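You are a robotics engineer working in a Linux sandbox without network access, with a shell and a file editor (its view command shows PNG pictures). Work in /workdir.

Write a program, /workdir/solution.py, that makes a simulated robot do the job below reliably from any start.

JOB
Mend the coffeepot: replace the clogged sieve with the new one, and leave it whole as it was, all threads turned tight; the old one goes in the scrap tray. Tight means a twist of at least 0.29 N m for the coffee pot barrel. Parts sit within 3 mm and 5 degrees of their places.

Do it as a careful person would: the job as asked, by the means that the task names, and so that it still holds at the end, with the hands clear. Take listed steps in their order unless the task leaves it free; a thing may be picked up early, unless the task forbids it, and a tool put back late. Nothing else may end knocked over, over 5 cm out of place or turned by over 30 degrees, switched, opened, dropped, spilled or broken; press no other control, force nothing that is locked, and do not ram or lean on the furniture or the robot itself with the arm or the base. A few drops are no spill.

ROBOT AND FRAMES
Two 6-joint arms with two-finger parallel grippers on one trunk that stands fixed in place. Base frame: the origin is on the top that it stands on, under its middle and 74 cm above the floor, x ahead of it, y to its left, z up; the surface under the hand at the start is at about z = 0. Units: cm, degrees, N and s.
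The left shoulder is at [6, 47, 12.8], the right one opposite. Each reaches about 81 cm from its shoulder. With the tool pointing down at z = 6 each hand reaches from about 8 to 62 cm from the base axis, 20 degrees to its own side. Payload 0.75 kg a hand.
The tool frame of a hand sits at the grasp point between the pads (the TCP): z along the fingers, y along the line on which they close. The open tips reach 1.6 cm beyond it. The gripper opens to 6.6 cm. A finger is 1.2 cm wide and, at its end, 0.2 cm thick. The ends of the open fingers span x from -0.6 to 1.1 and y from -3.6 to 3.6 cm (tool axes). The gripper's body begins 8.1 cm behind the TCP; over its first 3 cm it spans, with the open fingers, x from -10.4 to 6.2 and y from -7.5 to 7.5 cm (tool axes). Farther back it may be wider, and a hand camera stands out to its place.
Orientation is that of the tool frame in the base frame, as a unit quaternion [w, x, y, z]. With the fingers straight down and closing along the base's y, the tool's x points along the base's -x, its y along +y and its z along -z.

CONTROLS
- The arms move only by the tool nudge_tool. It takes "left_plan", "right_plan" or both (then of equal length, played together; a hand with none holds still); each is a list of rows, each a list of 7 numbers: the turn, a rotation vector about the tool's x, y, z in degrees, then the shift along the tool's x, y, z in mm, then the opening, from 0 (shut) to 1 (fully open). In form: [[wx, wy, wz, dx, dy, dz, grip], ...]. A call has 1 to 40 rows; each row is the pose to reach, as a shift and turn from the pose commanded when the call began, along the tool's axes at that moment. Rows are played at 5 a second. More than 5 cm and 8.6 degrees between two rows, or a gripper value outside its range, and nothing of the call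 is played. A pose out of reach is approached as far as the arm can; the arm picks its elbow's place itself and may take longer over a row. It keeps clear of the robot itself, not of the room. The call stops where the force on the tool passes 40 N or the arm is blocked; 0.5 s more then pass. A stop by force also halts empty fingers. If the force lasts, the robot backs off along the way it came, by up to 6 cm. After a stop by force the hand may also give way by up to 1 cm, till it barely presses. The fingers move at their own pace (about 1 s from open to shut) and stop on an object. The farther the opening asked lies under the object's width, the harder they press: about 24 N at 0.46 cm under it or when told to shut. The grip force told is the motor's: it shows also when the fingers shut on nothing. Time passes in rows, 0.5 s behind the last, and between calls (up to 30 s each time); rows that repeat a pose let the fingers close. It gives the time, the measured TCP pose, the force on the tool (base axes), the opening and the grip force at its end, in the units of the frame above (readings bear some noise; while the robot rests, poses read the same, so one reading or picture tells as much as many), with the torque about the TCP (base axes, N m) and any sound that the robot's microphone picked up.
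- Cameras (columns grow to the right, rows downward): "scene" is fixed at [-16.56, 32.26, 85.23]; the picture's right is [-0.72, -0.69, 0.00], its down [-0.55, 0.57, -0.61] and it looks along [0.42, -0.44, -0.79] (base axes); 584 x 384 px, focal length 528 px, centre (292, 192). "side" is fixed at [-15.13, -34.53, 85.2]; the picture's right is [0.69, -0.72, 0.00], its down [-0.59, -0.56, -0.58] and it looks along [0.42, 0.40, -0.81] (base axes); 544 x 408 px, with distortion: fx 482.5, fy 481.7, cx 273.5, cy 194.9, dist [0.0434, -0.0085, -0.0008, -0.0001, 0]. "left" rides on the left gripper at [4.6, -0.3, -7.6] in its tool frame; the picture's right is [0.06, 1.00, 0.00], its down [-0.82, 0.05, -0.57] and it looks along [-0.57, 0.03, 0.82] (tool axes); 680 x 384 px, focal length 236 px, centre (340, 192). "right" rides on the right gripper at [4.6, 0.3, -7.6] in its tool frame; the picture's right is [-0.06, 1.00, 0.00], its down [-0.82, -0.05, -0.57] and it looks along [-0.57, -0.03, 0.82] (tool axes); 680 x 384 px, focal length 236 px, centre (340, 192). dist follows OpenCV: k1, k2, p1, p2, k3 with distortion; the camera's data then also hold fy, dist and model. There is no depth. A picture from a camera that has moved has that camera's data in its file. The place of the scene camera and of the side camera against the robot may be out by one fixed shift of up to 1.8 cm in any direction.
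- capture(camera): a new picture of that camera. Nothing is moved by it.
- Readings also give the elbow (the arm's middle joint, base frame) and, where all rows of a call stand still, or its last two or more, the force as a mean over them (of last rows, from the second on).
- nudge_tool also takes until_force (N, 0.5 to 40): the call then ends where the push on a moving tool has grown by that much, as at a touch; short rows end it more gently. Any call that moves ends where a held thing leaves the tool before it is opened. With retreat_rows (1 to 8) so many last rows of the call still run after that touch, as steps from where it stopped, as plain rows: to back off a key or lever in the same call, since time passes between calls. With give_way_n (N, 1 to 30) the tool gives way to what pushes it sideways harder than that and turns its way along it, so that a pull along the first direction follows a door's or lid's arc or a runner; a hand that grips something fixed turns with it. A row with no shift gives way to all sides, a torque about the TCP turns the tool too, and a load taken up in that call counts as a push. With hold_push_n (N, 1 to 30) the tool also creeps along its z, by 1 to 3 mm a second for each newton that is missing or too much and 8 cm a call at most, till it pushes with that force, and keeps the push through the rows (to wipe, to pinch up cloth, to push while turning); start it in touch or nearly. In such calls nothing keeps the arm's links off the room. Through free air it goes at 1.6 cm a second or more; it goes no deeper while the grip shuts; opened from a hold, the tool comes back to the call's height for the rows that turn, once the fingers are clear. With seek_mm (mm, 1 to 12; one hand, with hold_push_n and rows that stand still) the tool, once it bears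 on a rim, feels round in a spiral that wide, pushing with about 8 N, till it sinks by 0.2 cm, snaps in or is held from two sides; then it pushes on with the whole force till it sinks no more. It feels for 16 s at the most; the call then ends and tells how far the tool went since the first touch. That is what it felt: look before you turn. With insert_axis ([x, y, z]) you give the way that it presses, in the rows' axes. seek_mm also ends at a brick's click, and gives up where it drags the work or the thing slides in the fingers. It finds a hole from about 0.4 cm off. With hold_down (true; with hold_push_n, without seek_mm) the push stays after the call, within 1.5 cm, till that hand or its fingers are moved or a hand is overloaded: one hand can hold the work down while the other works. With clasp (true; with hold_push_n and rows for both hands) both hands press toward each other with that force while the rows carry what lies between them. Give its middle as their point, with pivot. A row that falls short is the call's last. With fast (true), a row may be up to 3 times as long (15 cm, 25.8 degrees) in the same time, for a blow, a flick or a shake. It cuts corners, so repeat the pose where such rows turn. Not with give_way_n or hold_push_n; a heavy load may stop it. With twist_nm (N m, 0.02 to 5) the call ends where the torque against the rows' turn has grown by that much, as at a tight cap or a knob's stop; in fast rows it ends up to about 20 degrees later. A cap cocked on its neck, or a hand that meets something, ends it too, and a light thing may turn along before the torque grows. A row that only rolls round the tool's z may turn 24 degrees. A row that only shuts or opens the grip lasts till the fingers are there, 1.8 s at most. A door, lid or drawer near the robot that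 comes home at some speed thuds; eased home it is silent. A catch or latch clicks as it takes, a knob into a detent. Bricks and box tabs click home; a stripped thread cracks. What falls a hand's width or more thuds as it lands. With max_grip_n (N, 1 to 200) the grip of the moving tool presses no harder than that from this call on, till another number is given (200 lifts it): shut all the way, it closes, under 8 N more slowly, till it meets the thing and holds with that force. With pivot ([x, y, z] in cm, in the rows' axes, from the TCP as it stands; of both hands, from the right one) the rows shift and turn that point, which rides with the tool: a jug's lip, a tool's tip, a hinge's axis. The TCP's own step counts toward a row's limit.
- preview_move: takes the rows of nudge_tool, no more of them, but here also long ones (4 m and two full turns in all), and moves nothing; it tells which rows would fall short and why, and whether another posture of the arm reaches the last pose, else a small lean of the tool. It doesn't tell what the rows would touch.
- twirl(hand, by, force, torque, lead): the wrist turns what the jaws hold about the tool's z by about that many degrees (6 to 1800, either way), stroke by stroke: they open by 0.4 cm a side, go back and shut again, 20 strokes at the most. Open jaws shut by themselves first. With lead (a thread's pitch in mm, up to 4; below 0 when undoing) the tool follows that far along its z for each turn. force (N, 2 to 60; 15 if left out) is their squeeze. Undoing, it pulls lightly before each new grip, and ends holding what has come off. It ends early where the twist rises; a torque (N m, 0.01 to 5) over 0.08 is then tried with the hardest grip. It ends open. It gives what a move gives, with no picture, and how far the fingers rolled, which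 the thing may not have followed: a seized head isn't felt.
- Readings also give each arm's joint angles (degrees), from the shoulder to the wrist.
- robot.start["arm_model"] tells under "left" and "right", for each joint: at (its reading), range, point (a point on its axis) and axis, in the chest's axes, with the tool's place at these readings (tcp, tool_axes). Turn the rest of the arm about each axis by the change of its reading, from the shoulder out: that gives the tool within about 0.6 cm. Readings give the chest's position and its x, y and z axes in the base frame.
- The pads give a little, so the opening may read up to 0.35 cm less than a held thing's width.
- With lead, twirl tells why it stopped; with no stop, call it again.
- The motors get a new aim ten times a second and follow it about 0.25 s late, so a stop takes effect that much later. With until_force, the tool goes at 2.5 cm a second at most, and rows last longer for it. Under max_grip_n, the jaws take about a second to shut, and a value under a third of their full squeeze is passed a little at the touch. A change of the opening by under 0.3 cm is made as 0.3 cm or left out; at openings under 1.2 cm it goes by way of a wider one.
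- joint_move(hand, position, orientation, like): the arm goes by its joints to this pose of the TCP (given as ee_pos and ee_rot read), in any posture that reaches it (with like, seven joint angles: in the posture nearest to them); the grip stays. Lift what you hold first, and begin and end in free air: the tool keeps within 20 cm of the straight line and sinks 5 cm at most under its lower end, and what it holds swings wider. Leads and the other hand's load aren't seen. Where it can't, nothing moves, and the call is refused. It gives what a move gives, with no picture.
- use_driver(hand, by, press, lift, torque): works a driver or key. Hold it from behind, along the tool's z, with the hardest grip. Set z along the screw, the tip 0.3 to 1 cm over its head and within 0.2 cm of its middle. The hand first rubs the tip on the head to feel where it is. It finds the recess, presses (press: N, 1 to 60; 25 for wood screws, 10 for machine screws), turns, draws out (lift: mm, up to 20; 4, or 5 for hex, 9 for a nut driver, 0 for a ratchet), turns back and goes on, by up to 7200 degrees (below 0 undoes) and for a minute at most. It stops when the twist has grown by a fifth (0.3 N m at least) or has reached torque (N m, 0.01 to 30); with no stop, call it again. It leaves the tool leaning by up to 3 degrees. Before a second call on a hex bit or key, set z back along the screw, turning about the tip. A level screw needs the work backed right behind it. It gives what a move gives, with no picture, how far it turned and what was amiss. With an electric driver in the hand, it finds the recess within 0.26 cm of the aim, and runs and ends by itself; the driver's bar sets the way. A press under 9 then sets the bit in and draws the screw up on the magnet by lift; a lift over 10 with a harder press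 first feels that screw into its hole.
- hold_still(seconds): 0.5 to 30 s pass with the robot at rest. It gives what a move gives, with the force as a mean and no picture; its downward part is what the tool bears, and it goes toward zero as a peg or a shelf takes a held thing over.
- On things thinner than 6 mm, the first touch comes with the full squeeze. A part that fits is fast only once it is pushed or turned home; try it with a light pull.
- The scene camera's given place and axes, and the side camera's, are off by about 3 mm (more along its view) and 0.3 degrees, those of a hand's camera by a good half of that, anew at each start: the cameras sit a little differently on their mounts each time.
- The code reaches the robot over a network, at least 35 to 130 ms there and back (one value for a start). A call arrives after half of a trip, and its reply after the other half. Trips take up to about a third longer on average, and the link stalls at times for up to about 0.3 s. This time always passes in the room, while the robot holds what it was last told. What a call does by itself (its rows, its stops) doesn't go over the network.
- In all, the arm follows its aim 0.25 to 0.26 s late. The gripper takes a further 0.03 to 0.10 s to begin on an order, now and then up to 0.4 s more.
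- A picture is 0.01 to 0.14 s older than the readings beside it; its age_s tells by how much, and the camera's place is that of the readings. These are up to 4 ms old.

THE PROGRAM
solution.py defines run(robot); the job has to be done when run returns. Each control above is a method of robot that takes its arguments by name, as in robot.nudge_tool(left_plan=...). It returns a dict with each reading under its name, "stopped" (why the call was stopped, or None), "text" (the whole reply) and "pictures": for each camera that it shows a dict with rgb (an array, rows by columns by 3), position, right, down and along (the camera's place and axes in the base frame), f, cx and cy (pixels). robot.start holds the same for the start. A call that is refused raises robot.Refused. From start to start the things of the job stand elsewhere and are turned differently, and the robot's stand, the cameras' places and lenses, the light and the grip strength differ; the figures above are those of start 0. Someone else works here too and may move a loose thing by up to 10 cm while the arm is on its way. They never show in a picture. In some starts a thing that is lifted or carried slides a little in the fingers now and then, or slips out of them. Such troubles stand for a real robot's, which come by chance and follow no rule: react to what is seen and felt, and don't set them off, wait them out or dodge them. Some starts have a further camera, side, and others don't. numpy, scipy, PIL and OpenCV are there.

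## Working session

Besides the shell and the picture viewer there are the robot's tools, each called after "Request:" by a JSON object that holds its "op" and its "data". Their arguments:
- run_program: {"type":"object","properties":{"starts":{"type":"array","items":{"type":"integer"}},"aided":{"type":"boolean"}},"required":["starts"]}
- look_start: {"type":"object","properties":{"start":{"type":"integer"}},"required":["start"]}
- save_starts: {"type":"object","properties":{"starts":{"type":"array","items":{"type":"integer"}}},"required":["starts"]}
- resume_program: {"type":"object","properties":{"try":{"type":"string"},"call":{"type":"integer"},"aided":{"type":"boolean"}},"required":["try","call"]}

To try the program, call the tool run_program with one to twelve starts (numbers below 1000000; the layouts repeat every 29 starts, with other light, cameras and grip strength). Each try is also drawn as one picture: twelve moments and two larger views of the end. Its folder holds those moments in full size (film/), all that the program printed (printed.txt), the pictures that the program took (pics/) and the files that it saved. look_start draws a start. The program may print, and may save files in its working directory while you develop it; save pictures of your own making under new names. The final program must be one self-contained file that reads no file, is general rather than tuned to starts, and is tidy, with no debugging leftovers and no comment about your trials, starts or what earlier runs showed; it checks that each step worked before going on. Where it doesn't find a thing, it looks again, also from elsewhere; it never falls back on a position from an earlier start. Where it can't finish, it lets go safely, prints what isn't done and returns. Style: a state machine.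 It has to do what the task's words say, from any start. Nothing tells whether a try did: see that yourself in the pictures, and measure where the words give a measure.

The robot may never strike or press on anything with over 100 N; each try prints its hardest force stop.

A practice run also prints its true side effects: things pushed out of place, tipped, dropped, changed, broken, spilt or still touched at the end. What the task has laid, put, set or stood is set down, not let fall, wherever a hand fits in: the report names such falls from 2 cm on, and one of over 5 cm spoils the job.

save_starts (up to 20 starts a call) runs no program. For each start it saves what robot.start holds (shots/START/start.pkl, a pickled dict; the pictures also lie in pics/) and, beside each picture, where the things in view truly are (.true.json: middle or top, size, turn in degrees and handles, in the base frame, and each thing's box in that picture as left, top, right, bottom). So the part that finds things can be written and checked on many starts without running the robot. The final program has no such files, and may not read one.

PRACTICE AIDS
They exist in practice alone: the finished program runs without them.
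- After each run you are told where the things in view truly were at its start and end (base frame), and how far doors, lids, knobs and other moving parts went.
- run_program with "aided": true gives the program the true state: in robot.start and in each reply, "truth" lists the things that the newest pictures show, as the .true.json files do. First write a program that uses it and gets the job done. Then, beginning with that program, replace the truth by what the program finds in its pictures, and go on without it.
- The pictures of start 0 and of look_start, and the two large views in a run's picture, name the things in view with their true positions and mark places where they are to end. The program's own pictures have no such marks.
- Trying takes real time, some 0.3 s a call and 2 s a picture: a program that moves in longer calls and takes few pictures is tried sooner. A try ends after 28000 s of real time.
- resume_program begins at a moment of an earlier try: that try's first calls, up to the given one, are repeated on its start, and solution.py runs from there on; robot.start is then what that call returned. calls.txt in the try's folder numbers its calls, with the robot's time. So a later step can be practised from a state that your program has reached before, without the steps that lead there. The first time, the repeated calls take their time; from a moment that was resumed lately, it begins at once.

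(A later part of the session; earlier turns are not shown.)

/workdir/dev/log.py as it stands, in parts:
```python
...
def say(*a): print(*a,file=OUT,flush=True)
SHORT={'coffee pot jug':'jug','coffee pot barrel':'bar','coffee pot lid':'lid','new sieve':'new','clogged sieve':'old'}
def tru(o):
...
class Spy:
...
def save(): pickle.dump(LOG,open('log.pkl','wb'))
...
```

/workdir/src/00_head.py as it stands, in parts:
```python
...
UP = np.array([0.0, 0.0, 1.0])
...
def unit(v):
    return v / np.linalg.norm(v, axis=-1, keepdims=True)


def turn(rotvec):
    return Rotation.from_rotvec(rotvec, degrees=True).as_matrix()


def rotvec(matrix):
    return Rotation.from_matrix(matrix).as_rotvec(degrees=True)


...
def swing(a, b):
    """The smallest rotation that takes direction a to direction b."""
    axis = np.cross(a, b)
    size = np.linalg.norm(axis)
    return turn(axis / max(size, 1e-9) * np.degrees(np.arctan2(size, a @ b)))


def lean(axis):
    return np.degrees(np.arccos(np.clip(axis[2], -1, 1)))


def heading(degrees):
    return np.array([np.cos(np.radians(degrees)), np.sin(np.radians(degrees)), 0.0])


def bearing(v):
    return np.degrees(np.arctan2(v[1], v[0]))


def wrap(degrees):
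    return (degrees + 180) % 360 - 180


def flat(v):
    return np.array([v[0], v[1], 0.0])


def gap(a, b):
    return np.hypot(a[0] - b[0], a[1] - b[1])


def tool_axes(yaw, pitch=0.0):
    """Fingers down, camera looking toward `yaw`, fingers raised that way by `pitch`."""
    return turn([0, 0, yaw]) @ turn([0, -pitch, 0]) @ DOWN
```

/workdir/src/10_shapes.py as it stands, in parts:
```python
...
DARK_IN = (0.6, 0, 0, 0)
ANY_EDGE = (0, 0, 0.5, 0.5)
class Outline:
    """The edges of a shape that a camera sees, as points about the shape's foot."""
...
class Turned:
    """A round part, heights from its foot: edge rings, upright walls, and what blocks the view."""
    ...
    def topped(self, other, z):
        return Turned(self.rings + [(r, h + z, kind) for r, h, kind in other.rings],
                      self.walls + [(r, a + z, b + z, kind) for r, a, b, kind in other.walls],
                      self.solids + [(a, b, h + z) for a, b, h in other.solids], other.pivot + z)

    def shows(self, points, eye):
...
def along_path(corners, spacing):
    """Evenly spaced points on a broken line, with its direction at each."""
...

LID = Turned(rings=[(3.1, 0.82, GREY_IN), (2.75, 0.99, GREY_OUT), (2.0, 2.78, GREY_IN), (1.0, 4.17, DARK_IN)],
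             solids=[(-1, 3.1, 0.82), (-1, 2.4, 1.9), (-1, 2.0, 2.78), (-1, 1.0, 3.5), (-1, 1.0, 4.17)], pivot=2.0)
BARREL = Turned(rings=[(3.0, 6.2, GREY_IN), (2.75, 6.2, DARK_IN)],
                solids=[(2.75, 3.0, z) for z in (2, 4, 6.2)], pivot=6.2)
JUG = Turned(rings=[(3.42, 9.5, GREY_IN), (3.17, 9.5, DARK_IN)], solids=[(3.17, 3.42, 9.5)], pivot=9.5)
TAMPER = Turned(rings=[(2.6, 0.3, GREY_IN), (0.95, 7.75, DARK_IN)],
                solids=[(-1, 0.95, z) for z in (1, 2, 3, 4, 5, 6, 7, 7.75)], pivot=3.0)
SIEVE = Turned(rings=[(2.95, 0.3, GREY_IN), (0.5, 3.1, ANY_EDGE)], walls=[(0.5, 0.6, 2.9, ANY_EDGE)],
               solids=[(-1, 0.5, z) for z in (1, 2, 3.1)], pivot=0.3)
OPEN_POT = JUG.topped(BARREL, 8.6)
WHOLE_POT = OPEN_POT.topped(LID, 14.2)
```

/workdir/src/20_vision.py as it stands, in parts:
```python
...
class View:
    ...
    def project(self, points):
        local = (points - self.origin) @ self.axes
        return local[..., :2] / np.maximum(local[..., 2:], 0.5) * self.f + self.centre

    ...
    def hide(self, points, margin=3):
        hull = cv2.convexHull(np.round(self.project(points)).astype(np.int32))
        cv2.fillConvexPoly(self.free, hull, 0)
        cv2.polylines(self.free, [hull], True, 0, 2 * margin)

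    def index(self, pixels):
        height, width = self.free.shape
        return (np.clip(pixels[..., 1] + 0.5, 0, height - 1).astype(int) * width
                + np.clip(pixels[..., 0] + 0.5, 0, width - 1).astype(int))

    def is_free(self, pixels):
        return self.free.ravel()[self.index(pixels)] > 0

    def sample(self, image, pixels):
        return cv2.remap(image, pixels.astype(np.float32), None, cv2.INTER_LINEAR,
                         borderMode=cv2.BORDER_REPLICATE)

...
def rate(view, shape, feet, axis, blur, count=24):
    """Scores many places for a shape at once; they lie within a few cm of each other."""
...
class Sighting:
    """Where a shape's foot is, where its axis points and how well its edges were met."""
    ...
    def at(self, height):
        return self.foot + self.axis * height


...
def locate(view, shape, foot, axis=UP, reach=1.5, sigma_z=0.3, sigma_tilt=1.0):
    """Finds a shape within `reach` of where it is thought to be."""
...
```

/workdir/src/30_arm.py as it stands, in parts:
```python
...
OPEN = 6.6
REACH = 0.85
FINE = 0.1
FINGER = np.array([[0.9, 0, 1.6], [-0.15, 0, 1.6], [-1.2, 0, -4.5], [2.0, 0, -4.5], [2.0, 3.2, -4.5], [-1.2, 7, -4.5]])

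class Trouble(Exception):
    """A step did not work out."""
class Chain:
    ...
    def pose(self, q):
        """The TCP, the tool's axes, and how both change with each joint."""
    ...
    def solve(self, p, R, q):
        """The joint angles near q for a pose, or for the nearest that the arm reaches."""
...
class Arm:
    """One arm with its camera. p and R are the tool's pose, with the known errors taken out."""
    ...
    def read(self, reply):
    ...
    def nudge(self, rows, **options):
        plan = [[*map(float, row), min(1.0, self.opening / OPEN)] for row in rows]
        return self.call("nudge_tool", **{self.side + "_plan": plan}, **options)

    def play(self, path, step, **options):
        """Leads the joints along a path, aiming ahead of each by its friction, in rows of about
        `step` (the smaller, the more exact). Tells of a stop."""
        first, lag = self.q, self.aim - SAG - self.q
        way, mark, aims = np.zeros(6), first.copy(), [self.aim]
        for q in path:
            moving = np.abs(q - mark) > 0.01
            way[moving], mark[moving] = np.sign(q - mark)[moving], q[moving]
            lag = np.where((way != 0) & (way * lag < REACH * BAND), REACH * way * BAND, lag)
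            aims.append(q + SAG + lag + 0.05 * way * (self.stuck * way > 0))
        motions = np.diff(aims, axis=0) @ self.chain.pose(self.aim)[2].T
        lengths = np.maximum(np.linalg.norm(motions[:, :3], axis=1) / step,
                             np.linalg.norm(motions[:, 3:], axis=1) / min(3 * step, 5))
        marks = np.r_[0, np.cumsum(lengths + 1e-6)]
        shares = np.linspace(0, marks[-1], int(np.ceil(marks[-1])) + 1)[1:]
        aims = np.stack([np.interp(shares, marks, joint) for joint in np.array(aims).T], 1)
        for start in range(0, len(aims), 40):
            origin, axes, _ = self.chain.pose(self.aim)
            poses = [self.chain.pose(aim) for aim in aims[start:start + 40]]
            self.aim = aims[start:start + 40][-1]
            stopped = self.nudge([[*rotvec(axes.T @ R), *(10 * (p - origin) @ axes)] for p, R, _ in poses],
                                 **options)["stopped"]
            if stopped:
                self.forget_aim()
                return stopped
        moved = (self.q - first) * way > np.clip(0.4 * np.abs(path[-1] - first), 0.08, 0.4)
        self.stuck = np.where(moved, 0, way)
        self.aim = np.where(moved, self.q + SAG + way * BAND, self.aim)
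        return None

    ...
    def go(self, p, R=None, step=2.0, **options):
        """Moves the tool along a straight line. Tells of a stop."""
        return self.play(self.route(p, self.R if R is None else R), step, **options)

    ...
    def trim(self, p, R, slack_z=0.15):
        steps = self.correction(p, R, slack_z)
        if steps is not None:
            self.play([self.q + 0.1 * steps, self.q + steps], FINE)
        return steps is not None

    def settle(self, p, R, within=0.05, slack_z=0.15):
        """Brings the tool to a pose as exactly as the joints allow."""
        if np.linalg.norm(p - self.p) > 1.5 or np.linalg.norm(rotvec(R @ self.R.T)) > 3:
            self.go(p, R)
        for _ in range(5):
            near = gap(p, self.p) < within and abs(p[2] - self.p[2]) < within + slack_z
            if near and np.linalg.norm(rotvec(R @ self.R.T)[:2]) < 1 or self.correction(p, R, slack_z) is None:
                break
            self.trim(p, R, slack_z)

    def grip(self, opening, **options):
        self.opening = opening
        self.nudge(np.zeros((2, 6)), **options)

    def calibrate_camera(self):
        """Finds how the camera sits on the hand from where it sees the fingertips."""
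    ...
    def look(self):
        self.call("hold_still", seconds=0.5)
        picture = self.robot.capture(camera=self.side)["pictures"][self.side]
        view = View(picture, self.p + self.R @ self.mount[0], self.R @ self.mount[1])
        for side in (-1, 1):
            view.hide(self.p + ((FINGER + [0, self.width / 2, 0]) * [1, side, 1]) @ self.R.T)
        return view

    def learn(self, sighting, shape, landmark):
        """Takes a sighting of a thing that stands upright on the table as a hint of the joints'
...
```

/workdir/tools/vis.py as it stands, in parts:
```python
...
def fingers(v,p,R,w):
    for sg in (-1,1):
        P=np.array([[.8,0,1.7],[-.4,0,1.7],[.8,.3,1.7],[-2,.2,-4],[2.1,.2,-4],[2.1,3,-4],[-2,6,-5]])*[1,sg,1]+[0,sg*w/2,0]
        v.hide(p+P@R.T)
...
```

```bash
cd /workdir
python3 - <<'E'
s=open('src/30_arm.py').read()
s=s.replace('REACH = 0.85\nFINE = 0.1\n','').replace('REACH','0.85').replace('self.q + steps], FINE)','self.q + steps], 0.5)')
a=s.index('    def settle(');b=s.index('    def grip(')
s=s[:a]+'''    def settle(self, p, R, within=0.08, slack_z=0.2):
        """Brings the tool to a pose as exactly as the joints allow."""
        if np.linalg.norm(p - self.p) > 1.5 or np.linalg.norm(rotvec(R @ self.R.T)) > 3:
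            self.go(p, R, 1.0)
        for _ in range(6):
            near = gap(p, self.p) < within and abs(p[2] - self.p[2]) < slack_z + 0.05
            if near and np.linalg.norm(rotvec(R @ self.R.T)[:2]) < 1.2 or not self.trim(p, R, slack_z):
                break

    def roll(self, angle, rise=0.0, pace=15.0, **options):
        """Turns the last joint to `angle` while the tool rises along its own axis."""
        goal = self.chain.solve(self.p - self.R[:, 2] * rise, self.R, self.q + self.offsets) - self.offsets
        goal = np.r_[goal[:5] if rise else self.q[:5], angle]
        return self.play([self.q + (goal - self.q) * share for share in (0.1, 1)], 2.0, pace, **options)

    def reaches(self, p, R):
        q = self.chain.solve(p, R, self.q + self.offsets)
        here, axes, _ = self.chain.pose(q)
        return np.linalg.norm(here - p) < 0.1 and np.linalg.norm(rotvec(R @ axes.T)) < 0.5 and q[2] > 14

    def outward(self, point):
        """The yaw in which the hand faces away from its shoulder."""
        return bearing(point - self.chain.shoulder)

'''+s[b:]
s=s.replace('def play(self, path, step, **options):','def play(self, path, step, pace=5.0, **options):').replace('min(3 * step, 5))','pace)')
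s=s.replace('''in rows of about
        `step` (the smaller, the more exact). Tells of a stop."""''','''in rows of at
        most `step` cm and `pace` degrees. Tells of a stop."""''')
open('src/30_arm.py','w').write(s)

s=open('src/10_shapes.py').read()
s=s.replace('''LID = Turned(''','''class Handle:
    """The pot's black handle, a bent tube, when it points toward `yaw`."""

    PATH = np.array([[4.6, 0, 6.1], [6.3, 0, 6.55], [7.2, 0, 6.2], [7.7, 0, 5.3], [7.7, 0, 2.3]])
    RADIUS = 0.62
    BODY = Turned(solids=[(-1, 4.3, z) for z in (2, 4, 6)] + [(-1, 3.3, z) for z in (8, 10, 12, 14)])
    pivot = 0.0

    def __init__(self, yaw):
        self.path = self.PATH @ turn([0, 0, yaw]).T

    def outline(self, foot, axis, eye, count):
        middle, tangents = (np.tile(part, (2, 1)) for part in along_path(self.path, 8 / count))
        outward = unit(np.cross(tangents, foot + middle - eye))
        outward[::1][:len(middle) // 2] *= -1
        points = middle + outward * self.RADIUS
        seen = self.BODY.shows(points, eye - foot)
        return Outline(points[seen], outward[seen], tangents[seen], [DARK_IN] * seen.sum())


LID = Turned(''').replace('outward[::1][:','outward[:')
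s=s.replace('OPEN_POT = JUG','''LONE_BARREL = Turned(BARREL.rings + [(3.0, 0.0, ANY_EDGE)], [(3.0, 0.3, 5.5, ANY_EDGE)],
                     [(2.75, 3.0, z) for z in (1, 2, 4, 6.2)], pivot=6.2)
OPEN_POT = JUG''')
open('src/10_shapes.py','w').write(s)

s=open('src/20_vision.py').read()
s=s.replace('''    def index(self''','''    def hide_part(self, shape, foot, axis):
        ring = np.array([heading(angle) for angle in range(0, 360, 20)]) @ swing(UP, axis).T
        self.hide(np.vstack([foot + axis * z + ring * r for r, z, _ in shape.rings]), 2)

    def index(self''')
s+='''

def handle_scores(view, foot):
    """How well the handle shows for each second degree that it might point to."""
    return np.array([rate(view, Handle(yaw), foot[None], UP, 1.3)[0] for yaw in range(0, 360, 2)])


class Ground:
    """The table seen from above, in cells that are wood, the green board, the red tray or else."""

    CELL = 0.4

    def __init__(self, view, middle, z):
        ticks = np.arange(-65, 66) * self.CELL
        self.cells = np.stack(np.meshgrid(middle[0] + ticks, middle[1] + ticks, [z], indexing="ij"), -1)[:, :, 0]
        pixels = view.project(self.cells)
        colour = view.sample(view.log, pixels)
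        self.known = view.is_free(pixels) & ((self.cells - view.origin) @ view.axes[:, 2] > 5)
        red, blue = colour[..., 0] - colour[..., 1], colour[..., 2] - colour[..., 1]
        woody = self.known & (red > 0.08) & (red < 0.5) & (blue < -0.12)
        if woody.any():
            red, blue = red - np.median(red[woody]), blue - np.median(blue[woody])
        self.wood = self.known & (np.abs(red) < 0.17) & (np.abs(blue) < 0.2)
        self.green = self.known & (red < -0.25) & (blue < 0.25)
        self.red = self.known & (red > 0.35)

    def share(self, mask, kernel):
        return cv2.filter2D(mask.astype(np.float32), -1, kernel / kernel.sum(), borderType=cv2.BORDER_CONSTANT)

    def patch(self, half, yaw=None):
        """A disc, or a square turned by `yaw`, as a kernel."""
        ticks = np.arange(-22, 23) * self.CELL
        points = np.stack(np.meshgrid(ticks, ticks, indexing="ij"), -1)
        if yaw is None:
            return np.float32(np.linalg.norm(points, axis=-1) <= half)
        return np.float32(np.abs(points @ turn([0, 0, yaw])[:2, :2]).max(-1) <= half)

    def tray(self):
        """The middle of the red tray, or None."""
        votes = self.red * 1.0 - 0.6 * (self.known & ~self.red)
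        fits = np.max([self.share(votes, self.patch(6.0, yaw)) for yaw in range(0, 90, 10)], axis=0)
        return flat(self.cells[fits >= fits.max() - 0.005].mean(0)) if fits.max() > 0.45 else None

    def level_spots(self):
        """Places where a part can stand wholly on the board or wholly on the bare table."""
        disc = self.patch(4.0)
        on_board, on_table = self.share(self.green, disc) > 0.985, self.share(self.wood, disc) > 0.985
        return np.r_[self.cells[on_board] * [1, 1, 0] + UP * BOARD_TOP, self.cells[on_table] * [1, 1, 0]]

'''
open('src/20_vision.py','w').write(s)
s=open('src/10_shapes.py').read()
s=s.replace('WHOLE_POT = OPEN_POT.topped(LID, 14.2)\n','WHOLE_POT = OPEN_POT.topped(LID, 14.2)\nBOARD_TOP = 0.8\nTRAY_FLOOR = 0.4\n')
open('src/10_shapes.py','w').write(s)
E
cat > src/40_job.py <<'E'

# ---------------------------------------------------------------- the job

WORK_SPOT = np.array([22.5, 2.0, 0.0])
WORK_HANDLE = -105.0
CRUISE = 23.0
PAD = 0.35
PITCH = 0.3
STROKE = 155.0
TIGHT = 0.5
SEEN = 0.3
HAND = np.array([[x, y, -8.1] for x in np.linspace(-10.4, 6.2, 7) for y in np.linspace(-7.5, 7.5, 7)]
                + [[x, side * y, z] for side in (-1, 1) for x, y, z in ((0, 3.6, 1.6), (0, 5, -1.5), (0, 7, -4.5))]
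                + [[6, 0, -6.5]])


class Part:
    """A part that is handled; heights count from its foot, seat and rim from the table."""

    def __init__(self, name, shape, height, grip, width, opening, seat, rim):
        self.name, self.shape, self.height = name, shape, height
        self.grip, self.width, self.opening = grip, width, opening
        self.seat, self.rim = seat, rim
        self.standing = None
        self.in_hand = None


class Job:
    def __init__(self, robot):
        self.left, self.right = Arm(robot, "left"), Arm(robot, "right")
        self.left.arms = self.right.arms = [self.left, self.right]
        self.lid = Part("lid", LID, 4.6, 4.7, 2.0, 5.0, 14.2, 14.8)
        self.tamper = Part("tamper", TAMPER, 7.9, 7.6, 1.9, 3.8, 8.6, 14.8)
        self.barrel = Part("barrel", LONE_BARREL, 6.2, 5.8, 5.9, OPEN, 9.2, 9.5)
        self.old = Part("clogged sieve", SIEVE, 3.1, 2.9, 1.0, 3.0, 8.3, 9.5)
        self.new = Part("new sieve", SIEVE, 3.1, 2.9, 1.0, 3.6, 8.3, 9.5)
        self.parts = [self.lid, self.tamper, self.barrel, self.old, self.new]
        self.inside = [self.old, self.barrel, self.tamper, self.lid]
        self.pot, self.handle, self.home, self.tray = None, None, None, None
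        self.landmark = 0

    # -------- moving about

    def travel(self, arm, p, R, height=CRUISE):
        """Up, over and down."""
        if abs(arm.q[5]) > 100:
            arm.go(flat(arm.p) + UP * max(arm.p[2], min(height, arm.p[2] + 5)))
            arm.roll(0.0)
        if gap(p, arm.p) > 3:
            if arm.p[2] < height - 1:
                arm.go(flat(arm.p) + UP * height)
            if p[2] < height - 1:
                arm.go(flat(p) + UP * height, R)
        arm.go(p, R)

    def rest(self, arm):
        spot = np.array([20.0, 27.0 if arm is self.left else -27.0, 26.0])
        self.travel(arm, spot, tool_axes(arm.outward(spot)))

    def regard(self, arm, point, distance, swerve=0.0, pitch=0.0):
        """Looks at a point from `distance` before the fingers, leaning the hand as reach demands."""
        for lift in range(int(pitch), 65, 5):
            R = tool_axes(arm.outward(point) + swerve, lift)
            if arm.reaches(point - R[:, 2] * distance, R):
                break
        p = point - R[:, 2] * distance
        self.travel(arm, p, R, max(p[2], CRUISE) if gap(p, arm.p) > 12 or arm.p[2] < 20 else p[2])
        return arm.look()

    def obstacles(self, but=None):
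        """Upright cylinders that the hands keep clear of: middle, radius and top."""
        found = [(np.zeros(3), 6.0, 5.0), (np.zeros(3), 3.0, 99.0),
                 (self.pot, 8.7, 10.0), (self.pot, 3.3, 18.8 if self.barrel in self.inside else 11.5)]
        return found + [(part.standing.foot, 3.1, part.standing.foot[2] + part.height)
                        for part in self.parts if part.standing and part is not but]

    def clearance(self, p, R, but=None):
        points = p + HAND @ R.T
        return min(np.maximum(np.linalg.norm((points - middle)[:, :2], axis=1) - radius, points[:, 2] - top).min()
                   for middle, radius, top in self.obstacles(but))

    # -------- finding things

    def pot_shape(self):
        return WHOLE_POT if self.lid in self.inside else OPEN_POT if self.barrel in self.inside else JUG

    def search_pot(self, arm):
        shape = self.pot_shape()
        spots = [np.array([x, y, 0.0]) for y in (1, -7, 9) for x in (25, 17, 34)]
        for spot in spots if self.pot is None else [self.pot] + spots:
            view = self.regard(arm, spot + UP * 12, 19, pitch=15)
            seen = locate(view, shape, spot, reach=14, sigma_z=1.0, sigma_tilt=4)
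            if seen.score > SEEN:
                view = self.regard(arm, flat(seen.at(shape.pivot)) + UP * 16, 9, pitch=15)
                seen = locate(view, shape, flat(seen.at(shape.pivot)) - seen.axis * shape.pivot + UP * shape.pivot,
                              seen.axis, reach=2.5, sigma_z=1.0, sigma_tilt=4)
                if seen.score > SEEN:
                    self.landmark += 1
                    return arm.learn(seen, shape, self.landmark), view
        raise Trouble("the pot is not to be seen")

    def sight_pot(self, arm, view, reach=1.5):
        """The pot in a picture from nearby, or None if it is not where it was."""
        seen = locate(view, self.pot_shape(), self.pot, reach=reach, sigma_z=0.4, sigma_tilt=2.5)
        if seen.score < SEEN:
            return None
        self.pot = flat(seen.at(self.pot_shape().pivot))
        return seen

    def approach_pot(self, arm, height, distance, swerve=0.0, pitch=0.0):
        """Brings the hand's camera before the pot and sights it, searching if it has been moved."""
        for _ in range(2):
            view = self.regard(arm, self.pot + UP * height, distance, swerve, pitch)
            seen = self.sight_pot(arm, view, 3.0)
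            if seen:
                return seen, view
            self.pot = flat(self.search_pot(arm)[0].foot)
        raise Trouble("the pot does not show from nearby")

    def get_bearings(self, arm):
        """Views the pot from several sides to learn the arm's errors; returns the handle's scores."""
        for _ in range(3):
            if arm.calibrate_camera():
                break
            arm.go(arm.p + [-4, 0, 0])
        seen, view = self.search_pot(arm)
        self.pot, scores = flat(seen.at(WHOLE_POT.pivot)), handle_scores(view, seen.foot)
        for swerve, pitch, distance in ((40, 10, 9), (0, 40, 10), (-35, 10, 9), (0, 0, 6.5)):
            seen, view = self.approach_pot(arm, 16, distance, swerve, pitch)
            scores += handle_scores(view, seen.foot)
            self.pot = flat(arm.learn(seen, WHOLE_POT, self.landmark).at(WHOLE_POT.pivot))
        return scores

    def search_part(self, arm, part, near):
        """Looks over the table for a part that stands on it, nearest places first."""
        spots = [np.array([x, y, 0.0]) for x in (18, 32) for y in (-4, 10, 22, 34)]
        for spot in [flat(near)] + sorted(spots, key=lambda spot: gap(spot, near)):
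            view = self.regard(arm, spot, CRUISE + 1)
            for middle, radius, top in self.obstacles(part)[3:]:
                view.hide_part(Turned([(radius, z, ANY_EDGE) for z in (0, top)]), flat(middle), UP)
            seen = locate(view, part.shape, spot + UP * 0.5, reach=14, sigma_z=0.6, sigma_tilt=8)
            if seen.score > SEEN:
                view = self.regard(arm, seen.at(part.grip), 11)
                seen = locate(view, part.shape, seen.foot, seen.axis, reach=2, sigma_z=0.6, sigma_tilt=8)
                if seen.score > SEEN:
                    part.standing = seen
                    return
        raise Trouble(f"the {part.name} is not to be seen")

    def find_tray(self):
        spots = [np.array([x, y, 0.0]) for y in (-21, -13, -30) for x in (24, 15, 33)]
        for spot in spots if self.tray is None else [self.tray] + spots:
            for _ in range(3):
                middle = Ground(self.regard(self.right, spot + heading(self.right.outward(spot)) * 3, CRUISE + 1),
                                spot, 1.2).tray()
                if middle is None:
                    break
                if gap(middle, spot) < 3:
                    self.tray = middle
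                    return
                spot = middle
        raise Trouble("the scrap tray is not to be seen")

    def free_spot(self, part):
        """A level, empty place for a part, with room for the hand."""
        arm = self.left
        for middle in ([24, 27, 0], [15, 22, 0], [32, 24, 0], [24, 35, 0]):
            middle = np.array(middle, float)
            spots = Ground(self.regard(arm, middle + heading(arm.outward(middle)) * 3, 30), middle, 0.4).level_spots()
            costs = [gap(spot, self.pot) - 8 * spot[2] for spot in spots]
            for spot in spots[np.argsort(costs)]:
                if (24 < gap(spot, arm.chain.shoulder) < 46 and spot[0] < 35 and gap(spot, self.pot) > 17
                        and all(gap(spot, at) > radius + 6.3 for at, radius, _ in self.obstacles(part))):
                    return spot
        raise Trouble(f"there is no room to put the {part.name} down")

    # -------- handling parts

    def grasp_pose(self, arm, part, seen, R):
        return seen.at(part.grip) - R[:, 0] * (0.0 if part is self.barrel else PAD)

    def close_on(self, arm, part, seen, R, refresh):
        """Comes down round a part, looking once more just above it, and shuts the fingers."""
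        if abs(arm.opening - part.opening) > 0.3:
            arm.grip(part.opening)
        above = 2.3 + part.height - part.grip
        arm.settle(self.grasp_pose(arm, part, seen, R) - R[:, 2] * (above + 0.7), R, 0.25, 0.4)
        seen = refresh(arm.look(), seen)
        if seen is None:
            raise Trouble(f"the {part.name} is no longer where it was")
        p = self.grasp_pose(arm, part, seen, R)
        if part is self.barrel:
            arm.settle(p - R[:, 2] * above, R, 0.1)
            arm.trim(p - R[:, 2] * (above - 1.1), R)
        arm.go(p - R[:, 2] * 0.3, R, 0.6)
        if (p - arm.p) @ R[:, 2] > 1.1:
            arm.go(p - R[:, 2] * (above + 1), R)
            raise Trouble(f"the fingers do not pass the {part.name}")
        arm.settle(p, R, 0.12)
        arm.grip(0.0)
        if abs(arm.width - part.width) > 0.45:
            arm.grip(part.opening)
            arm.go(p - R[:, 2] * (above + 1), R)
            raise Trouble(f"the fingers did not get the {part.name}")
        part.in_hand = Sighting((seen.foot - arm.p) @ arm.R * [1, 0, 1], seen.axis @ arm.R)

    def grasp_in_pot(self, arm, part):
        def refresh(view, before):
            seen = self.sight_pot(arm, view, 1.0)
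            return seen and Sighting(seen.at(seat), UP)

        seat = 8.6 if part is self.barrel else part.seat
        seen, _ = self.approach_pot(arm, seat + part.grip, 7)
        self.landmark += 1
        seen = arm.learn(seen, self.pot_shape(), self.landmark)
        self.pot = flat(seen.at(self.pot_shape().pivot))
        self.close_on(arm, part, Sighting(seen.at(seat), UP), tool_axes(arm.outward(self.pot)), refresh)

    def grasp_on_table(self, arm, part):
        def refresh(view, before, reach=1.0):
            seen = locate(view, part.shape, before.foot, before.axis, reach=reach, sigma_z=0.4, sigma_tilt=tilt)
            return seen if seen.score > SEEN else None

        tilt = 8 if part is self.new else 2
        seen = refresh(self.regard(arm, part.standing.at(part.grip), 10), part.standing, 3.0)
        if seen is None:
            self.search_part(arm, part, part.standing.foot)
            seen = part.standing
        axis = seen.axis if lean(seen.axis) > 5 else UP
        choices = [swing(UP, axis) @ tool_axes(arm.outward(seen.foot) + swerve)
                   for swerve in (0, 30, -30, 60, -60, 90, -90)]
        R = max(choices, key=lambda R: min(2.0, self.clearance(seen.at(part.grip), R, part)))
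        arm.go(seen.at(part.grip) + axis * 9, R)
        self.close_on(arm, part, seen, R, refresh)

    def check_held(self, arm, part):
        if arm.width < part.width - 0.5:
            part.in_hand = None
            raise Trouble(f"the {part.name} slipped out of the fingers")

    def held(self, arm, part):
        return Sighting(arm.p + arm.R @ part.in_hand.foot, arm.R @ part.in_hand.axis)

    def measure_held(self, arm, part, view):
        """Sees how a part sits in the fingers."""
        self.check_held(arm, part)
        before = self.held(arm, part)
        seen = locate(view, part.shape, before.foot, before.axis, reach=0.7, sigma_z=0.4, sigma_tilt=3)
        if seen.score > SEEN:
            part.in_hand = Sighting((seen.foot - arm.p) @ arm.R, seen.axis @ arm.R)

    def carrying_pose(self, arm, part, foot):
        """The tool's pose that holds a part upright with its foot at a place."""
        R = tool_axes(arm.outward(foot))
        R = swing(R @ part.in_hand.axis, UP) @ R
        return foot - R @ part.in_hand.foot, R

    def lift_out(self, arm, part):
        start, R = arm.p, arm.R
        for rise in np.linspace(0, part.rim - part.seat + 1.8, 2 + int(part.rim - part.seat) // 2)[1:]:
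            arm.go(start + UP * rise, R, 0.6)
            self.check_held(arm, part)
        self.inside.remove(part)

    def let_go(self, arm, part):
        arm.grip(part.opening)
        part.in_hand = None
        arm.go(arm.p - arm.R[:, 2] * (3.5 + part.height - part.grip), step=0.8)

    def set_down(self, arm, part, spot):
        p, R = self.carrying_pose(arm, part, spot)
        self.travel(arm, p + UP * 3, R, max(arm.p[2], 11.5 + part.grip))
        self.measure_held(arm, part, arm.look())
        p, R = self.carrying_pose(arm, part, spot)
        arm.go(p + UP * 1.2, R, 0.6)
        self.check_held(arm, part)
        arm.go(p - UP * 0.3, R, 0.3)
        self.let_go(arm, part)
        part.standing = Sighting(spot, UP)

    def lower_into(self, arm, part, middle):
        """Lowers a held part in short steps on the pot's axis. Tells whether it reached its seat."""
        p, R = self.carrying_pose(arm, part, flat(middle))
        rim, seat = (p[2] + middle[2] + z for z in (part.rim, part.seat))
        arm.settle(flat(p) + UP * (rim + 0.45), R, 0.06, 0.15)
        goal, stalled = arm.p[2], 0
        while stalled < 3 and arm.p[2] > seat - 0.15:
            before = arm.p[2]
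            goal = max(before - (0.35 if before > rim - 0.5 or before < seat + 1.5 else 1.2), seat - 0.4)
            arm.trim(flat(p) + UP * goal, R, 0.1)
            self.check_held(arm, part)
            stalled = stalled + 1 if before - arm.p[2] < 0.1 else 0
        return arm.p[2] - seat

    def insert(self, arm, part):
        p, R = self.carrying_pose(arm, part, self.pot + UP * (part.rim + 3))
        self.travel(arm, p + R[:, 1] * 6, R, max(p[2], 11.5 + part.grip))
        view = arm.look()
        self.measure_held(arm, part, view)
        held = self.held(arm, part)
        view.hide_part(part.shape, held.foot, held.axis)
        seen = self.sight_pot(arm, view, 2.0)
        if seen is None:
            raise Trouble("the pot is no longer where it was")
        middle = seen.at(part.rim) - UP * part.rim
        arm.go(*self.carrying_pose(arm, part, middle + UP * (part.rim + 1.5)), 1.0)
        arm.look()
        short = self.lower_into(arm, part, middle)
        arm.look()
        if short > 0.35:
            raise Trouble(f"the {part.name} does not go in")

    # -------- the pot

    def carry_pot(self, spot, handle):
        """Takes the whole pot by its barrel and puts it down at a spot, the handle toward `handle`."""
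        arm = self.left
        swerve = -wrap(handle - self.handle) / 2
        self.approach_pot(arm, 14, 11, swerve, 40)
        yaw = arm.outward(self.pot) + swerve
        first, last = tool_axes(yaw, 45), tool_axes(yaw + wrap(handle - self.handle), 45)
        if arm.opening < OPEN:
            arm.grip(OPEN)
        arm.settle(self.pot + UP * 12.7 - first[:, 2] * 6, first, 0.2, 0.3)
        seen = self.sight_pot(arm, arm.look(), 1.0)
        if seen is None:
            raise Trouble("the pot is no longer where it was")
        p = seen.at(12.7) - first[:, 0] * PAD
        arm.settle(p - first[:, 2] * 3.5, first, 0.15, 0.3)
        arm.go(p, first, 0.6)
        arm.grip(0.0)
        if abs(arm.width - self.barrel.width) < 0.45:
            height = arm.p[2]
            goal = spot + UP * height + flat(turn([0, 0, wrap(handle - self.handle)]) @ (arm.p - self.pot))
            arm.go(arm.p + UP * 1.5, first, 0.5)
            arm.go(goal + UP * 1.5, last, 0.8)
            arm.go(goal - UP * 0.2, last, 0.3)
            self.pot, self.handle = spot, handle
        arm.grip(OPEN)
        arm.go(arm.p - arm.R[:, 2] * 9, step=1.0)
        self.landmark += 1

    def hold_handle(self):
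        arm = self.right
        _, view = self.approach_pot(arm, 9, 16, wrap(self.handle + 180 - arm.outward(self.pot)), 35)
        self.handle = 2.0 * handle_scores(view, self.pot).argmax()
        R = tool_axes(self.handle + 180, 58)
        p = self.pot + heading(self.handle) * 7.1 + UP * 6.3
        arm.go(p - R[:, 2] * 7, R)
        arm.grip(3.6)
        arm.settle(p - R[:, 2] * 4, R, 0.25, 0.3)
        view = arm.look()
        seen = locate(view, Handle(self.handle), self.pot, reach=1.2, sigma_z=0.4, sigma_tilt=0.01)
        if seen.score < SEEN:
            raise Trouble("the handle does not show")
        arm.settle(p + seen.foot - self.pot, R, 0.12)
        arm.grip(0.0)
        if not 0.8 < arm.width < 1.6:
            self.release_handle()
            raise Trouble("the fingers did not get the handle")

    def release_handle(self):
        arm = self.right
        arm.grip(3.6)
        arm.go(arm.p - arm.R[:, 2] * 7, step=1.0)
        arm.go(arm.p + UP * 8)
        arm.grip(OPEN)

    def regrip_barrel(self, angle):
        arm, p = self.left, self.left.p
        arm.grip(OPEN)
        arm.roll(angle)
        arm.grip(0.0)

    # -------- the states

    def survey(self):
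        self.rest(self.left)
        self.handle = 2.0 * self.get_bearings(self.right).argmax()
        self.find_tray()
        self.get_bearings(self.left)
        self.home = (self.pot, self.handle)

    def fetch_pot(self):
        if gap(self.pot, WORK_SPOT) > 2.5 or abs(wrap(self.handle - WORK_HANDLE)) > 25:
            self.carry_pot(WORK_SPOT, WORK_HANDLE + np.clip(wrap(self.handle - WORK_HANDLE), -15, 15))
        self.search_part(self.left, self.new, np.array([27, 22, 0.0]))

    def take_off(self, part):
        spot = self.free_spot(part)
        self.grasp_in_pot(self.left, part)
        self.lift_out(self.left, part)
        self.set_down(self.left, part, spot)

    def unscrew_barrel(self):
        arm, part = self.left, self.barrel
        spot = self.free_spot(part)
        self.hold_handle()
        self.grasp_in_pot(arm, part)
        for _ in range(3):
            start = arm.q[5]
            arm.roll(STROKE, PITCH * (STROKE - start) / 360, 10)
            if _ < 2:
                self.regrip_barrel(-STROKE)
        arm.look()
        self.lift_out(arm, part)
        arm.look()
        self.set_down(arm, part, spot)
        self.release_handle()

    def scrap_old_sieve(self):
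        self.grasp_in_pot(self.right, self.old)
        self.lift_out(self.right, self.old)
        self.set_down(self.right, self.old, self.tray + UP * TRAY_FLOOR)
        self.regard(self.right, self.tray, 14)
        self.rest(self.right)

    def put_in(self, part):
        arm = self.left
        self.grasp_on_table(arm, part)
        arm.go(arm.p + UP * 2, step=0.6)
        part.standing = None
        self.insert(arm, part)
        if part is self.barrel:
            self.screw_down()
        self.let_go(arm, part)
        self.inside.append(part)
        self.approach_pot(arm, part.seat + part.grip, 6)

    def screw_down(self):
        arm = self.left
        for stroke in range(5):
            if arm.roll(-STROKE, -PITCH * (arm.q[5] + STROKE) / 360, 4, twist_nm=0.15):
                break
            self.regrip_barrel(STROKE)
        for _ in range(12):
            reply = arm.nudge([[0, 0, 1.5, 0, 0, 0]] * 2)
            if reply["left_wrist_torque"][2] >= TIGHT:
                break

    def return_pot(self):
        if gap(self.pot, self.home[0]) > 1.5 or abs(wrap(self.handle - self.home[1])) > 12:
            self.carry_pot(*self.home)
        self.approach_pot(self.left, 16, 9)
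        self.rest(self.left)

    def work(self):
        self.survey()
        self.fetch_pot()
        self.take_off(self.lid)
        self.take_off(self.tamper)
        self.unscrew_barrel()
        self.scrap_old_sieve()
        self.put_in(self.new)
        self.hold_handle()
        self.put_in(self.barrel)
        self.release_handle()
        self.rest(self.right)
        self.put_in(self.tamper)
        self.put_in(self.lid)
        self.return_pot()
E
cat > dev/main.py <<'E'
def traced(name):
    f=getattr(Job,name)
    def g(s,*a,**k):
        say('==',name,[getattr(x,'name',getattr(x,'side',x if np.size(x)<4 else '')) for x in a],'call',NCALL[0])
        r=f(s,*a,**k)
        if name in('free_spot','lower_into'): say('   ->',r)
        if name in('survey','hold_handle','find_tray'): say('   -> pot',s.pot,'handle',wrap(s.handle),'tray',s.tray)
        if name=='measure_held': say('   -> in hand',a[1].in_hand.foot,(a[1].in_hand.axis[:2]*57.3).round(1))
        return r
    setattr(Job,name,g)
for n in 'survey fetch_pot take_off unscrew_barrel scrap_old_sieve put_in hold_handle release_handle return_pot free_spot find_tray carry_pot insert lower_into set_down measure_held search_part search_pot screw_down close_on'.split(): traced(n)
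def run(robot):
    try: Job(Spy(robot)).work()
    except Exception as e: say(traceback.format_exc());print('FAILED',repr(e))
    finally: save()
E
./mk log main
```

```text
(no output)
```

Request:
{"op": "run_program", "data": {"starts": [0], "aided": true}}

```text
start 0: the program ran to its end; ended at 131 s after 91 calls; force stops 3, the hardest at 42 N; side effects: none; picture: runs/021_start0/film.png
truly, at the start (base frame, cm): coffee pot jug middle [28.5, 4.3, 4.8], turned -59.0 degrees; new sieve middle [32.5, 19.5, 2.1], turned 23.0 degrees; coffee pot lid middle [28.3, 4.5, 16.5], turned -59.0 degrees; coffee pot barrel middle [28.3, 4.5, 11.7], turned -59.0 degrees; pasado scrap top [18.8, -17.8, 0.4], turned -98.0 degrees; coffee pot leaflet middle [50.7, 1.4, 13.3], turned -88.0 degrees; coffee pot board middle [25.3, 28.9, 0.4], turned -107.0 degrees; scrap tray middle [18.8, -17.8, 0.9], turned -98.0 degrees; blue school t-shirt middle [45.0, 47.4, 3.2], its own corners (two of the hem, then the upper outer ends) [[37.1, 46.9, 0.1], [44.3, 47.8, 0.1], [50.0, 37.6, 0.1], [39.5, 55.1, 0.1]], the middle of its top edge [53.4, 45.2, 0.5], 20% lying open
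truly, at the end (base frame, cm): coffee pot jug middle [22.4, 1.7, 4.8], turned -88.0 degrees; new sieve middle [32.5, 19.5, 2.1], turned 23.0 degrees; coffee pot lid middle [22.4, 1.9, 16.5], turned -88.0 degrees; coffee pot barrel middle [22.4, 1.9, 11.7], turned -88.0 degrees; pasado scrap top [18.8, -17.8, 0.4], turned -98.0 degrees; scrap tray middle [18.8, -17.8, 0.9], turned -98.0 degrees; coffee pot leaflet middle [50.7, 1.4, 13.3], turned -88.0 degrees; coffee pot board middle [25.3, 28.9, 0.4], turned -107.0 degrees
FAILED Trouble('the fingers do not pass the lid')
```

```bash
cd /workdir; ./o 021 '/^[0-9]* [lr] /d' 'new old bar lid tam' | tail -70
```

```text
    fit WHOLE_POT [28.6   4.02 -0.05] ax [-0.1  0.4] top [28.57  4.13 16.15] sc 0.56 d [-0.11 -0.09 -0.05] 3.0
    dq [-0.01  0.32 -0.03 -1.87  0.83  1.51] -> [28.61  4.06 -0.03] [-0.1  0.3]
22 PIC r jug[28.5,4.3,4.8] y-59 t0
    fit WHOLE_POT [28.69  4.15  0.03] ax [-0.2 -0.1] top [28.63  4.13 16.23] sc 0.47 d [ 0.06 -0.    0.03] 3.0
    dq [-0.01  0.34 -0.06 -1.82  0.86  1.45] -> [28.65  4.15  0.03] [-0.2 -0.1]
== find_tray [] call 22
26 PIC r jug[28.5,4.3,4.8] y-59 t0
29 PIC r jug[28.5,4.3,4.8] y-59 t0
   -> pot [28.61  4.13  0.  ] handle -62.0 tray [ 18.8 -18.2   0. ]
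== search_pot ['left'] call 31
35 PIC l jug[28.5,4.3,4.8] y-59 t0
    fit WHOLE_POT [29.    5.35 -0.23] ax [-1.4 -1.9] top [28.61  4.82 15.96] sc 0.60 d [ 0.    0.69 -0.24] 14
38 PIC l jug[28.5,4.3,4.8] y-59 t0
    fit WHOLE_POT [28.92  5.3  -0.18] ax [-1.4 -1.7] top [28.54  4.81 16.01] sc 0.61 d [-0.07 -0.01 -0.19] 2.5
    dq [ 0.    0.03 -0.17  1.84 -0.73  0.47] -> [27.95  4.02  0.  ] [-0.1 -0.1]
41 PIC l jug[28.5,4.3,4.8] y-59 t0
    fit WHOLE_POT [27.8   4.11  0.03] ax [ 0.2 -0.2] top [27.87  4.06 16.23] sc 0.67 d [-0.07  0.05  0.03] 3.0
    dq [ 0.   -0.11  0.09  1.66 -0.95  0.97] -> [27.93  4.11  0.02] [ 0.1 -0.1]
44 PIC l jug[28.5,4.3,4.8] y-59 t0
    fit WHOLE_POT [28.12  4.39 -0.09] ax [ 0.1 -1. ] top [28.14  4.11 16.11] sc 0.39 d [ 0.19  0.01 -0.09] 3.0
    dq [ 0.02 -0.08  0.06  1.43 -1.09  1.81] -> [28.15  4.28 -0.04] [ 0.3 -0.7]
47 PIC l jug[28.5,4.3,4.8] y-59 t0
    fit WHOLE_POT [28.2   3.92 -0.15] ax [-0.2  0.1] top [28.16  3.95 16.05] sc 0.59 d [-0.07 -0.12 -0.15] 3.0
    dq [ 0.02 -0.12  0.02  1.43 -0.94  1.86] -> [28.17  3.99 -0.1 ] [-0.1  0. ]
50 PIC l jug[28.5,4.3,4.8] y-59 t0
    fit WHOLE_POT [28.15  4.   -0.02] ax [-0.   0.3] top [28.14  4.07 16.18] sc 0.63 d [ 0.01  0.07 -0.02] 3.0
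    dq [ 0.02 -0.11 -0.02  1.4  -0.86  1.91] -> [28.15  4.05 -0.01] [-0.   0.2]
   -> pot [28.14  4.1   0.  ] handle -62.0 tray [ 18.8 -18.2   0. ]
== fetch_pot [] call 50
== carry_pot [array([22.5,  2. ,  0. ]), np.float64(-90.0)] call 50
53 PIC l jug[28.5,4.3,4.8] y-59 t0
    fit WHOLE_POT [27.97  4.35 -0.12] ax [ 0.4 -0.6] top [28.08  4.18 16.08] sc 0.45 d [-0.07  0.08 -0.12] 3.0
57 PIC l jug[28.5,4.3,4.8] y-59 t0
    fit WHOLE_POT [28.22  4.38  0.02] ax [-0.7  0.3] top [28.03  4.47 16.21] sc 0.35 d [-0.04  0.29  0.01] 1.0
== search_part ['left', 'new sieve', array([27., 22.,  0.])] call 65
69 PIC l jug[22.4,1.7,4.8] y-88 t0
    fit SIEVE [32.09 18.97  0.73] ax [12.7 -3.7] top [32.16 18.95  1.02] sc 0.78 d [ 5.16 -3.05  0.22] 14
72 PIC l jug[22.4,1.7,4.8] y-88 t0
    fit SIEVE [32.21 19.14  0.72] ax [13.3 -2.7] top [32.28 19.12  1.01] sc 0.79 d [ 0.12  0.17 -0.01] 2
== take_off ['lid'] call 72
== free_spot ['lid'] call 72
76 PIC l jug[22.4,1.7,4.8] y-88 t0
   -> [24.  23.8  0.8]
79 PIC l jug[22.4,1.7,4.8] y-88 t0
    fit WHOLE_POT [22.14  1.53 -0.13] ax [-0.1 -0. ] top [22.13  1.53 16.07] sc 0.65 d [-0.37 -0.47 -0.13] 3.0
    dq [ 0.02 -0.22  0.09  1.41 -0.86  1.88] -> [22.11  1.57 -0.1 ] [-0. -0.]
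== close_on ['left', 'lid', <<run_path>.Sighting object at 0x7f41e5a36ac0>, '', <function Job.grasp_in_pot.<locals>.refresh at 0x7f41e5883f60>] call 79
89 PIC l jug[22.4,1.7,4.8] y-88 t0
    fit WHOLE_POT [22.14  1.63 -0.09] ax [-0.1  0. ] top [22.11  1.63 16.11] sc 0.61 d [ 0.01  0.06 -0.09] 1.0
Traceback (most recent call last):
  File "solution.py", line 1164, in run
    try: Job(Spy(robot)).work()
         ~~~~~~~~~~~~~~~~~~~~^^
  File "solution.py", line 1088, in work
    self.take_off(self.lid)
    ~~~~~~~~~~~~~^^^^^^^^^^
  File "solution.py", line 1156, in g
    r=f(s,*a,**k)
  File "solution.py", line 1029, in take_off
    self.grasp_in_pot(self.left, part)
    ~~~~~~~~~~~~~~~~~^^^^^^^^^^^^^^^^^
  File "solution.py", line 855, in grasp_in_pot
    self.close_on(arm, part, Sighting(seen.at(seat), UP), tool_axes(arm.outward(self.pot)), refresh)
    ~~~~~~~~~~~~~^^^^^^^^^^^^^^^^^^^^^^^^^^^^^^^^^^^^^^^^^^^^^^^^^^^^^^^^^^^^^^^^^^^^^^^^^^^^^^^^^^^
  File "solution.py", line 1156, in g
    r=f(s,*a,**k)
  File "solution.py", line 836, in close_on
    raise Trouble(f"the fingers do not pass the {part.name}")
<run_path>.Trouble: the fingers do not pass the lid
```

```bash
cd /workdir && W=190 ./o 021 '/^[0-9]* [lr] /!d' | sed -n '19,60p'
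```

```text
51 l go<travel 72s [23.23  9.57 22.86] z [ 24.5 -27.8] q7 33 F [ 4.1 -9.3  3.5] Tz 0.05 w 6.59 0.0   
54 l grip<carry_pot 75s [23.2   9.59 22.87] z [ 24.5 -27.9] q7 33 F [ 2.8 -7.8  2.1] Tz 0.08 w 6.59 0.0   
55 l go<settle 77s [25.28  7.28 16.66] z [ 26.8 -30.2] q7 47 F [-0.4 -1.2  4.4] Tz 0.16 w 6.59 0.0   
58 l go<settle 80s [26.7   6.12 15.45] z [ 26.8 -30.3] q7 46 F [-4.6  7.3 -0.2] Tz 0.15 w 6.59 0.1   
59 l go<carry_pot 81s [28.11  4.18 13.01] z [ 26.7 -30.8] q7 51 F [-4.1  6.4  1. ] Tz 0.2 w 6.59 0.0   
60 l grip<carry_pot 83s [28.22  4.13 13.03] z [ 26.7 -30.8] q7 51 F [-3.5  7.1  1.4] Tz 0.03 w 5.81 23.6   
61 l go<carry_pot 85s [28.3   4.32 13.76] z [ 26.6 -29.4] q7 45 F [  1.5  -0.4 -10.9] Tz -0.18 w 5.81 24.0   
62 l go<carry_pot 88s [22.54  1.73 14.65] z [  9.1 -39.6] q7 -30 F [-4.3  7.5 -5.2] Tz 0.05 w 5.81 24.0   
63 l go<carry_pot 90s [22.41  1.66 13.09] z [  9.1 -39.6] q7 -33 F [0.4 3.3 3.7] Tz -0.17 w 5.81 23.7   
64 l grip<carry_pot 92s [22.47  1.62 13.04] z [  9.3 -39.7] q7 -33 F [0.9 2.3 3.6] Tz -0.09 w 6.59 0.0   
65 l go<carry_pot 94s [20.94  7.98 19.7 ] z [  9.7 -40.3] q7 -26 F [ 3.  -8.6 -0.4] Tz 0.1 w 6.59 0.1   
66 l go<travel 96s [21.17  8.01 24.13] z [  9.8 -40.2] q7 -21 F [ 1.2 -0.9 -7.6] Tz 0.06 w 6.59 0.0   
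67 l go<travel 98s [27.17 21.67 23.59] z [-0.  -0.1] q7 -2 F [-6.   6.2 -5.6] Tz -0.03 w 6.59 0.0   
70 l go<travel 102s [32.54 19.   14.86] z [-0.3  0.3] q7 -2 F [-4.8  3.7 -0.7] Tz 0.01 w 6.59 0.0   
73 l go<travel 106s [32.7  18.94 29.73] z [ 0.1 -0.1] q7 -2 F [-8.   7.3 -9. ] Tz -0.01 w 6.59 0.0   
74 l go<travel 107s [25.97 24.81 30.44] z [ 0.2 -0.3] q7 -2 F [ 5.7 -5.6  6.7] Tz 0.02 w 6.59 0.1   
77 l go<travel 112s [23.35  2.66 26.38] z [ 0.9 -0.5] q7 -1 F [-1.9 16.7 -2.6] Tz 0.1 w 6.59 0.0   
80 l grip<close_on 115s [23.32  2.6  26.47] z [ 0.8 -0.2] q7 -1 F [-1.2 21.9 -2.1] Tz 0.45 w 5.0 0.0   
81 l go<settle 116s [23.6   1.71 24.57] z [ 2.1 -3.9] q7 1 F [11.8  7.7 32. ] Tz 0.95 w 5.0 0.2   
82 l trim<settle 118s [23.53  1.77 24.39] z [ 1.9 -3.5] q7 1 F [ 3.4 -6.4  5. ] Tz 0.03 w 5.0 0.1  stopped in row 5 (left hand): the force on the tool passed its limit at 42 N (the readings 
83 l trim<settle 120s [23.46  1.84 23.86] z [ 1.7 -3.1] q7 1 F [ 7.8  1.9 19.5] Tz 0.67 w 5.0 0.0   ['stops so far: 1, the hardest at 42 N']
84 l trim<settle 122s [23.4   2.06 23.59] z [ 1.3 -2.1] q7 1 F [ 7.3 19.1 22.6] Tz 1.37 w 5.0 0.2   ['stops so far: 1, the hardest at 42 N']
85 l trim<settle 123s [23.34  2.05 23.38] z [ 1.2 -1.7] q7 0 F [  4.9 -10.6   9.3] Tz 0.03 w 5.0 0.0  stopped in row 4 (left hand): the force on the tool passed its limit at 40 N (the readin
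86 l trim<settle 125s [23.39  2.03 23.16] z [ 1.1 -1.5] q7 0 F [ 3.8  9.6 11.1] Tz 0.6 w 5.0 0.1   ['stops so far: 2, the hardest at 42 N']
87 l trim<settle 127s [23.42  1.94 22.92] z [ 1.1 -1.2] q7 0 F [ 5.7 26.3 12. ] Tz 1.21 w 5.0 0.1   ['stops so far: 2, the hardest at 42 N']
90 l go<close_on 130s [23.65  1.49 21.77] z [ 1.6 -2.2] q7 0 F [ 0.   2.8 -2. ] Tz 0.0 w 5.0 0.1  stopped in row 6 (left hand): the force on the tool passed its limit at 42 N (the readings a
91 l go<close_on 131s [23.09  1.79 22.46] z [0.4 0. ] q7 -0 F [ 0.  14.6 -2.2] Tz 0.44 w 5.0 0.1   ['stops so far: 3, the hardest at 42 N']
```

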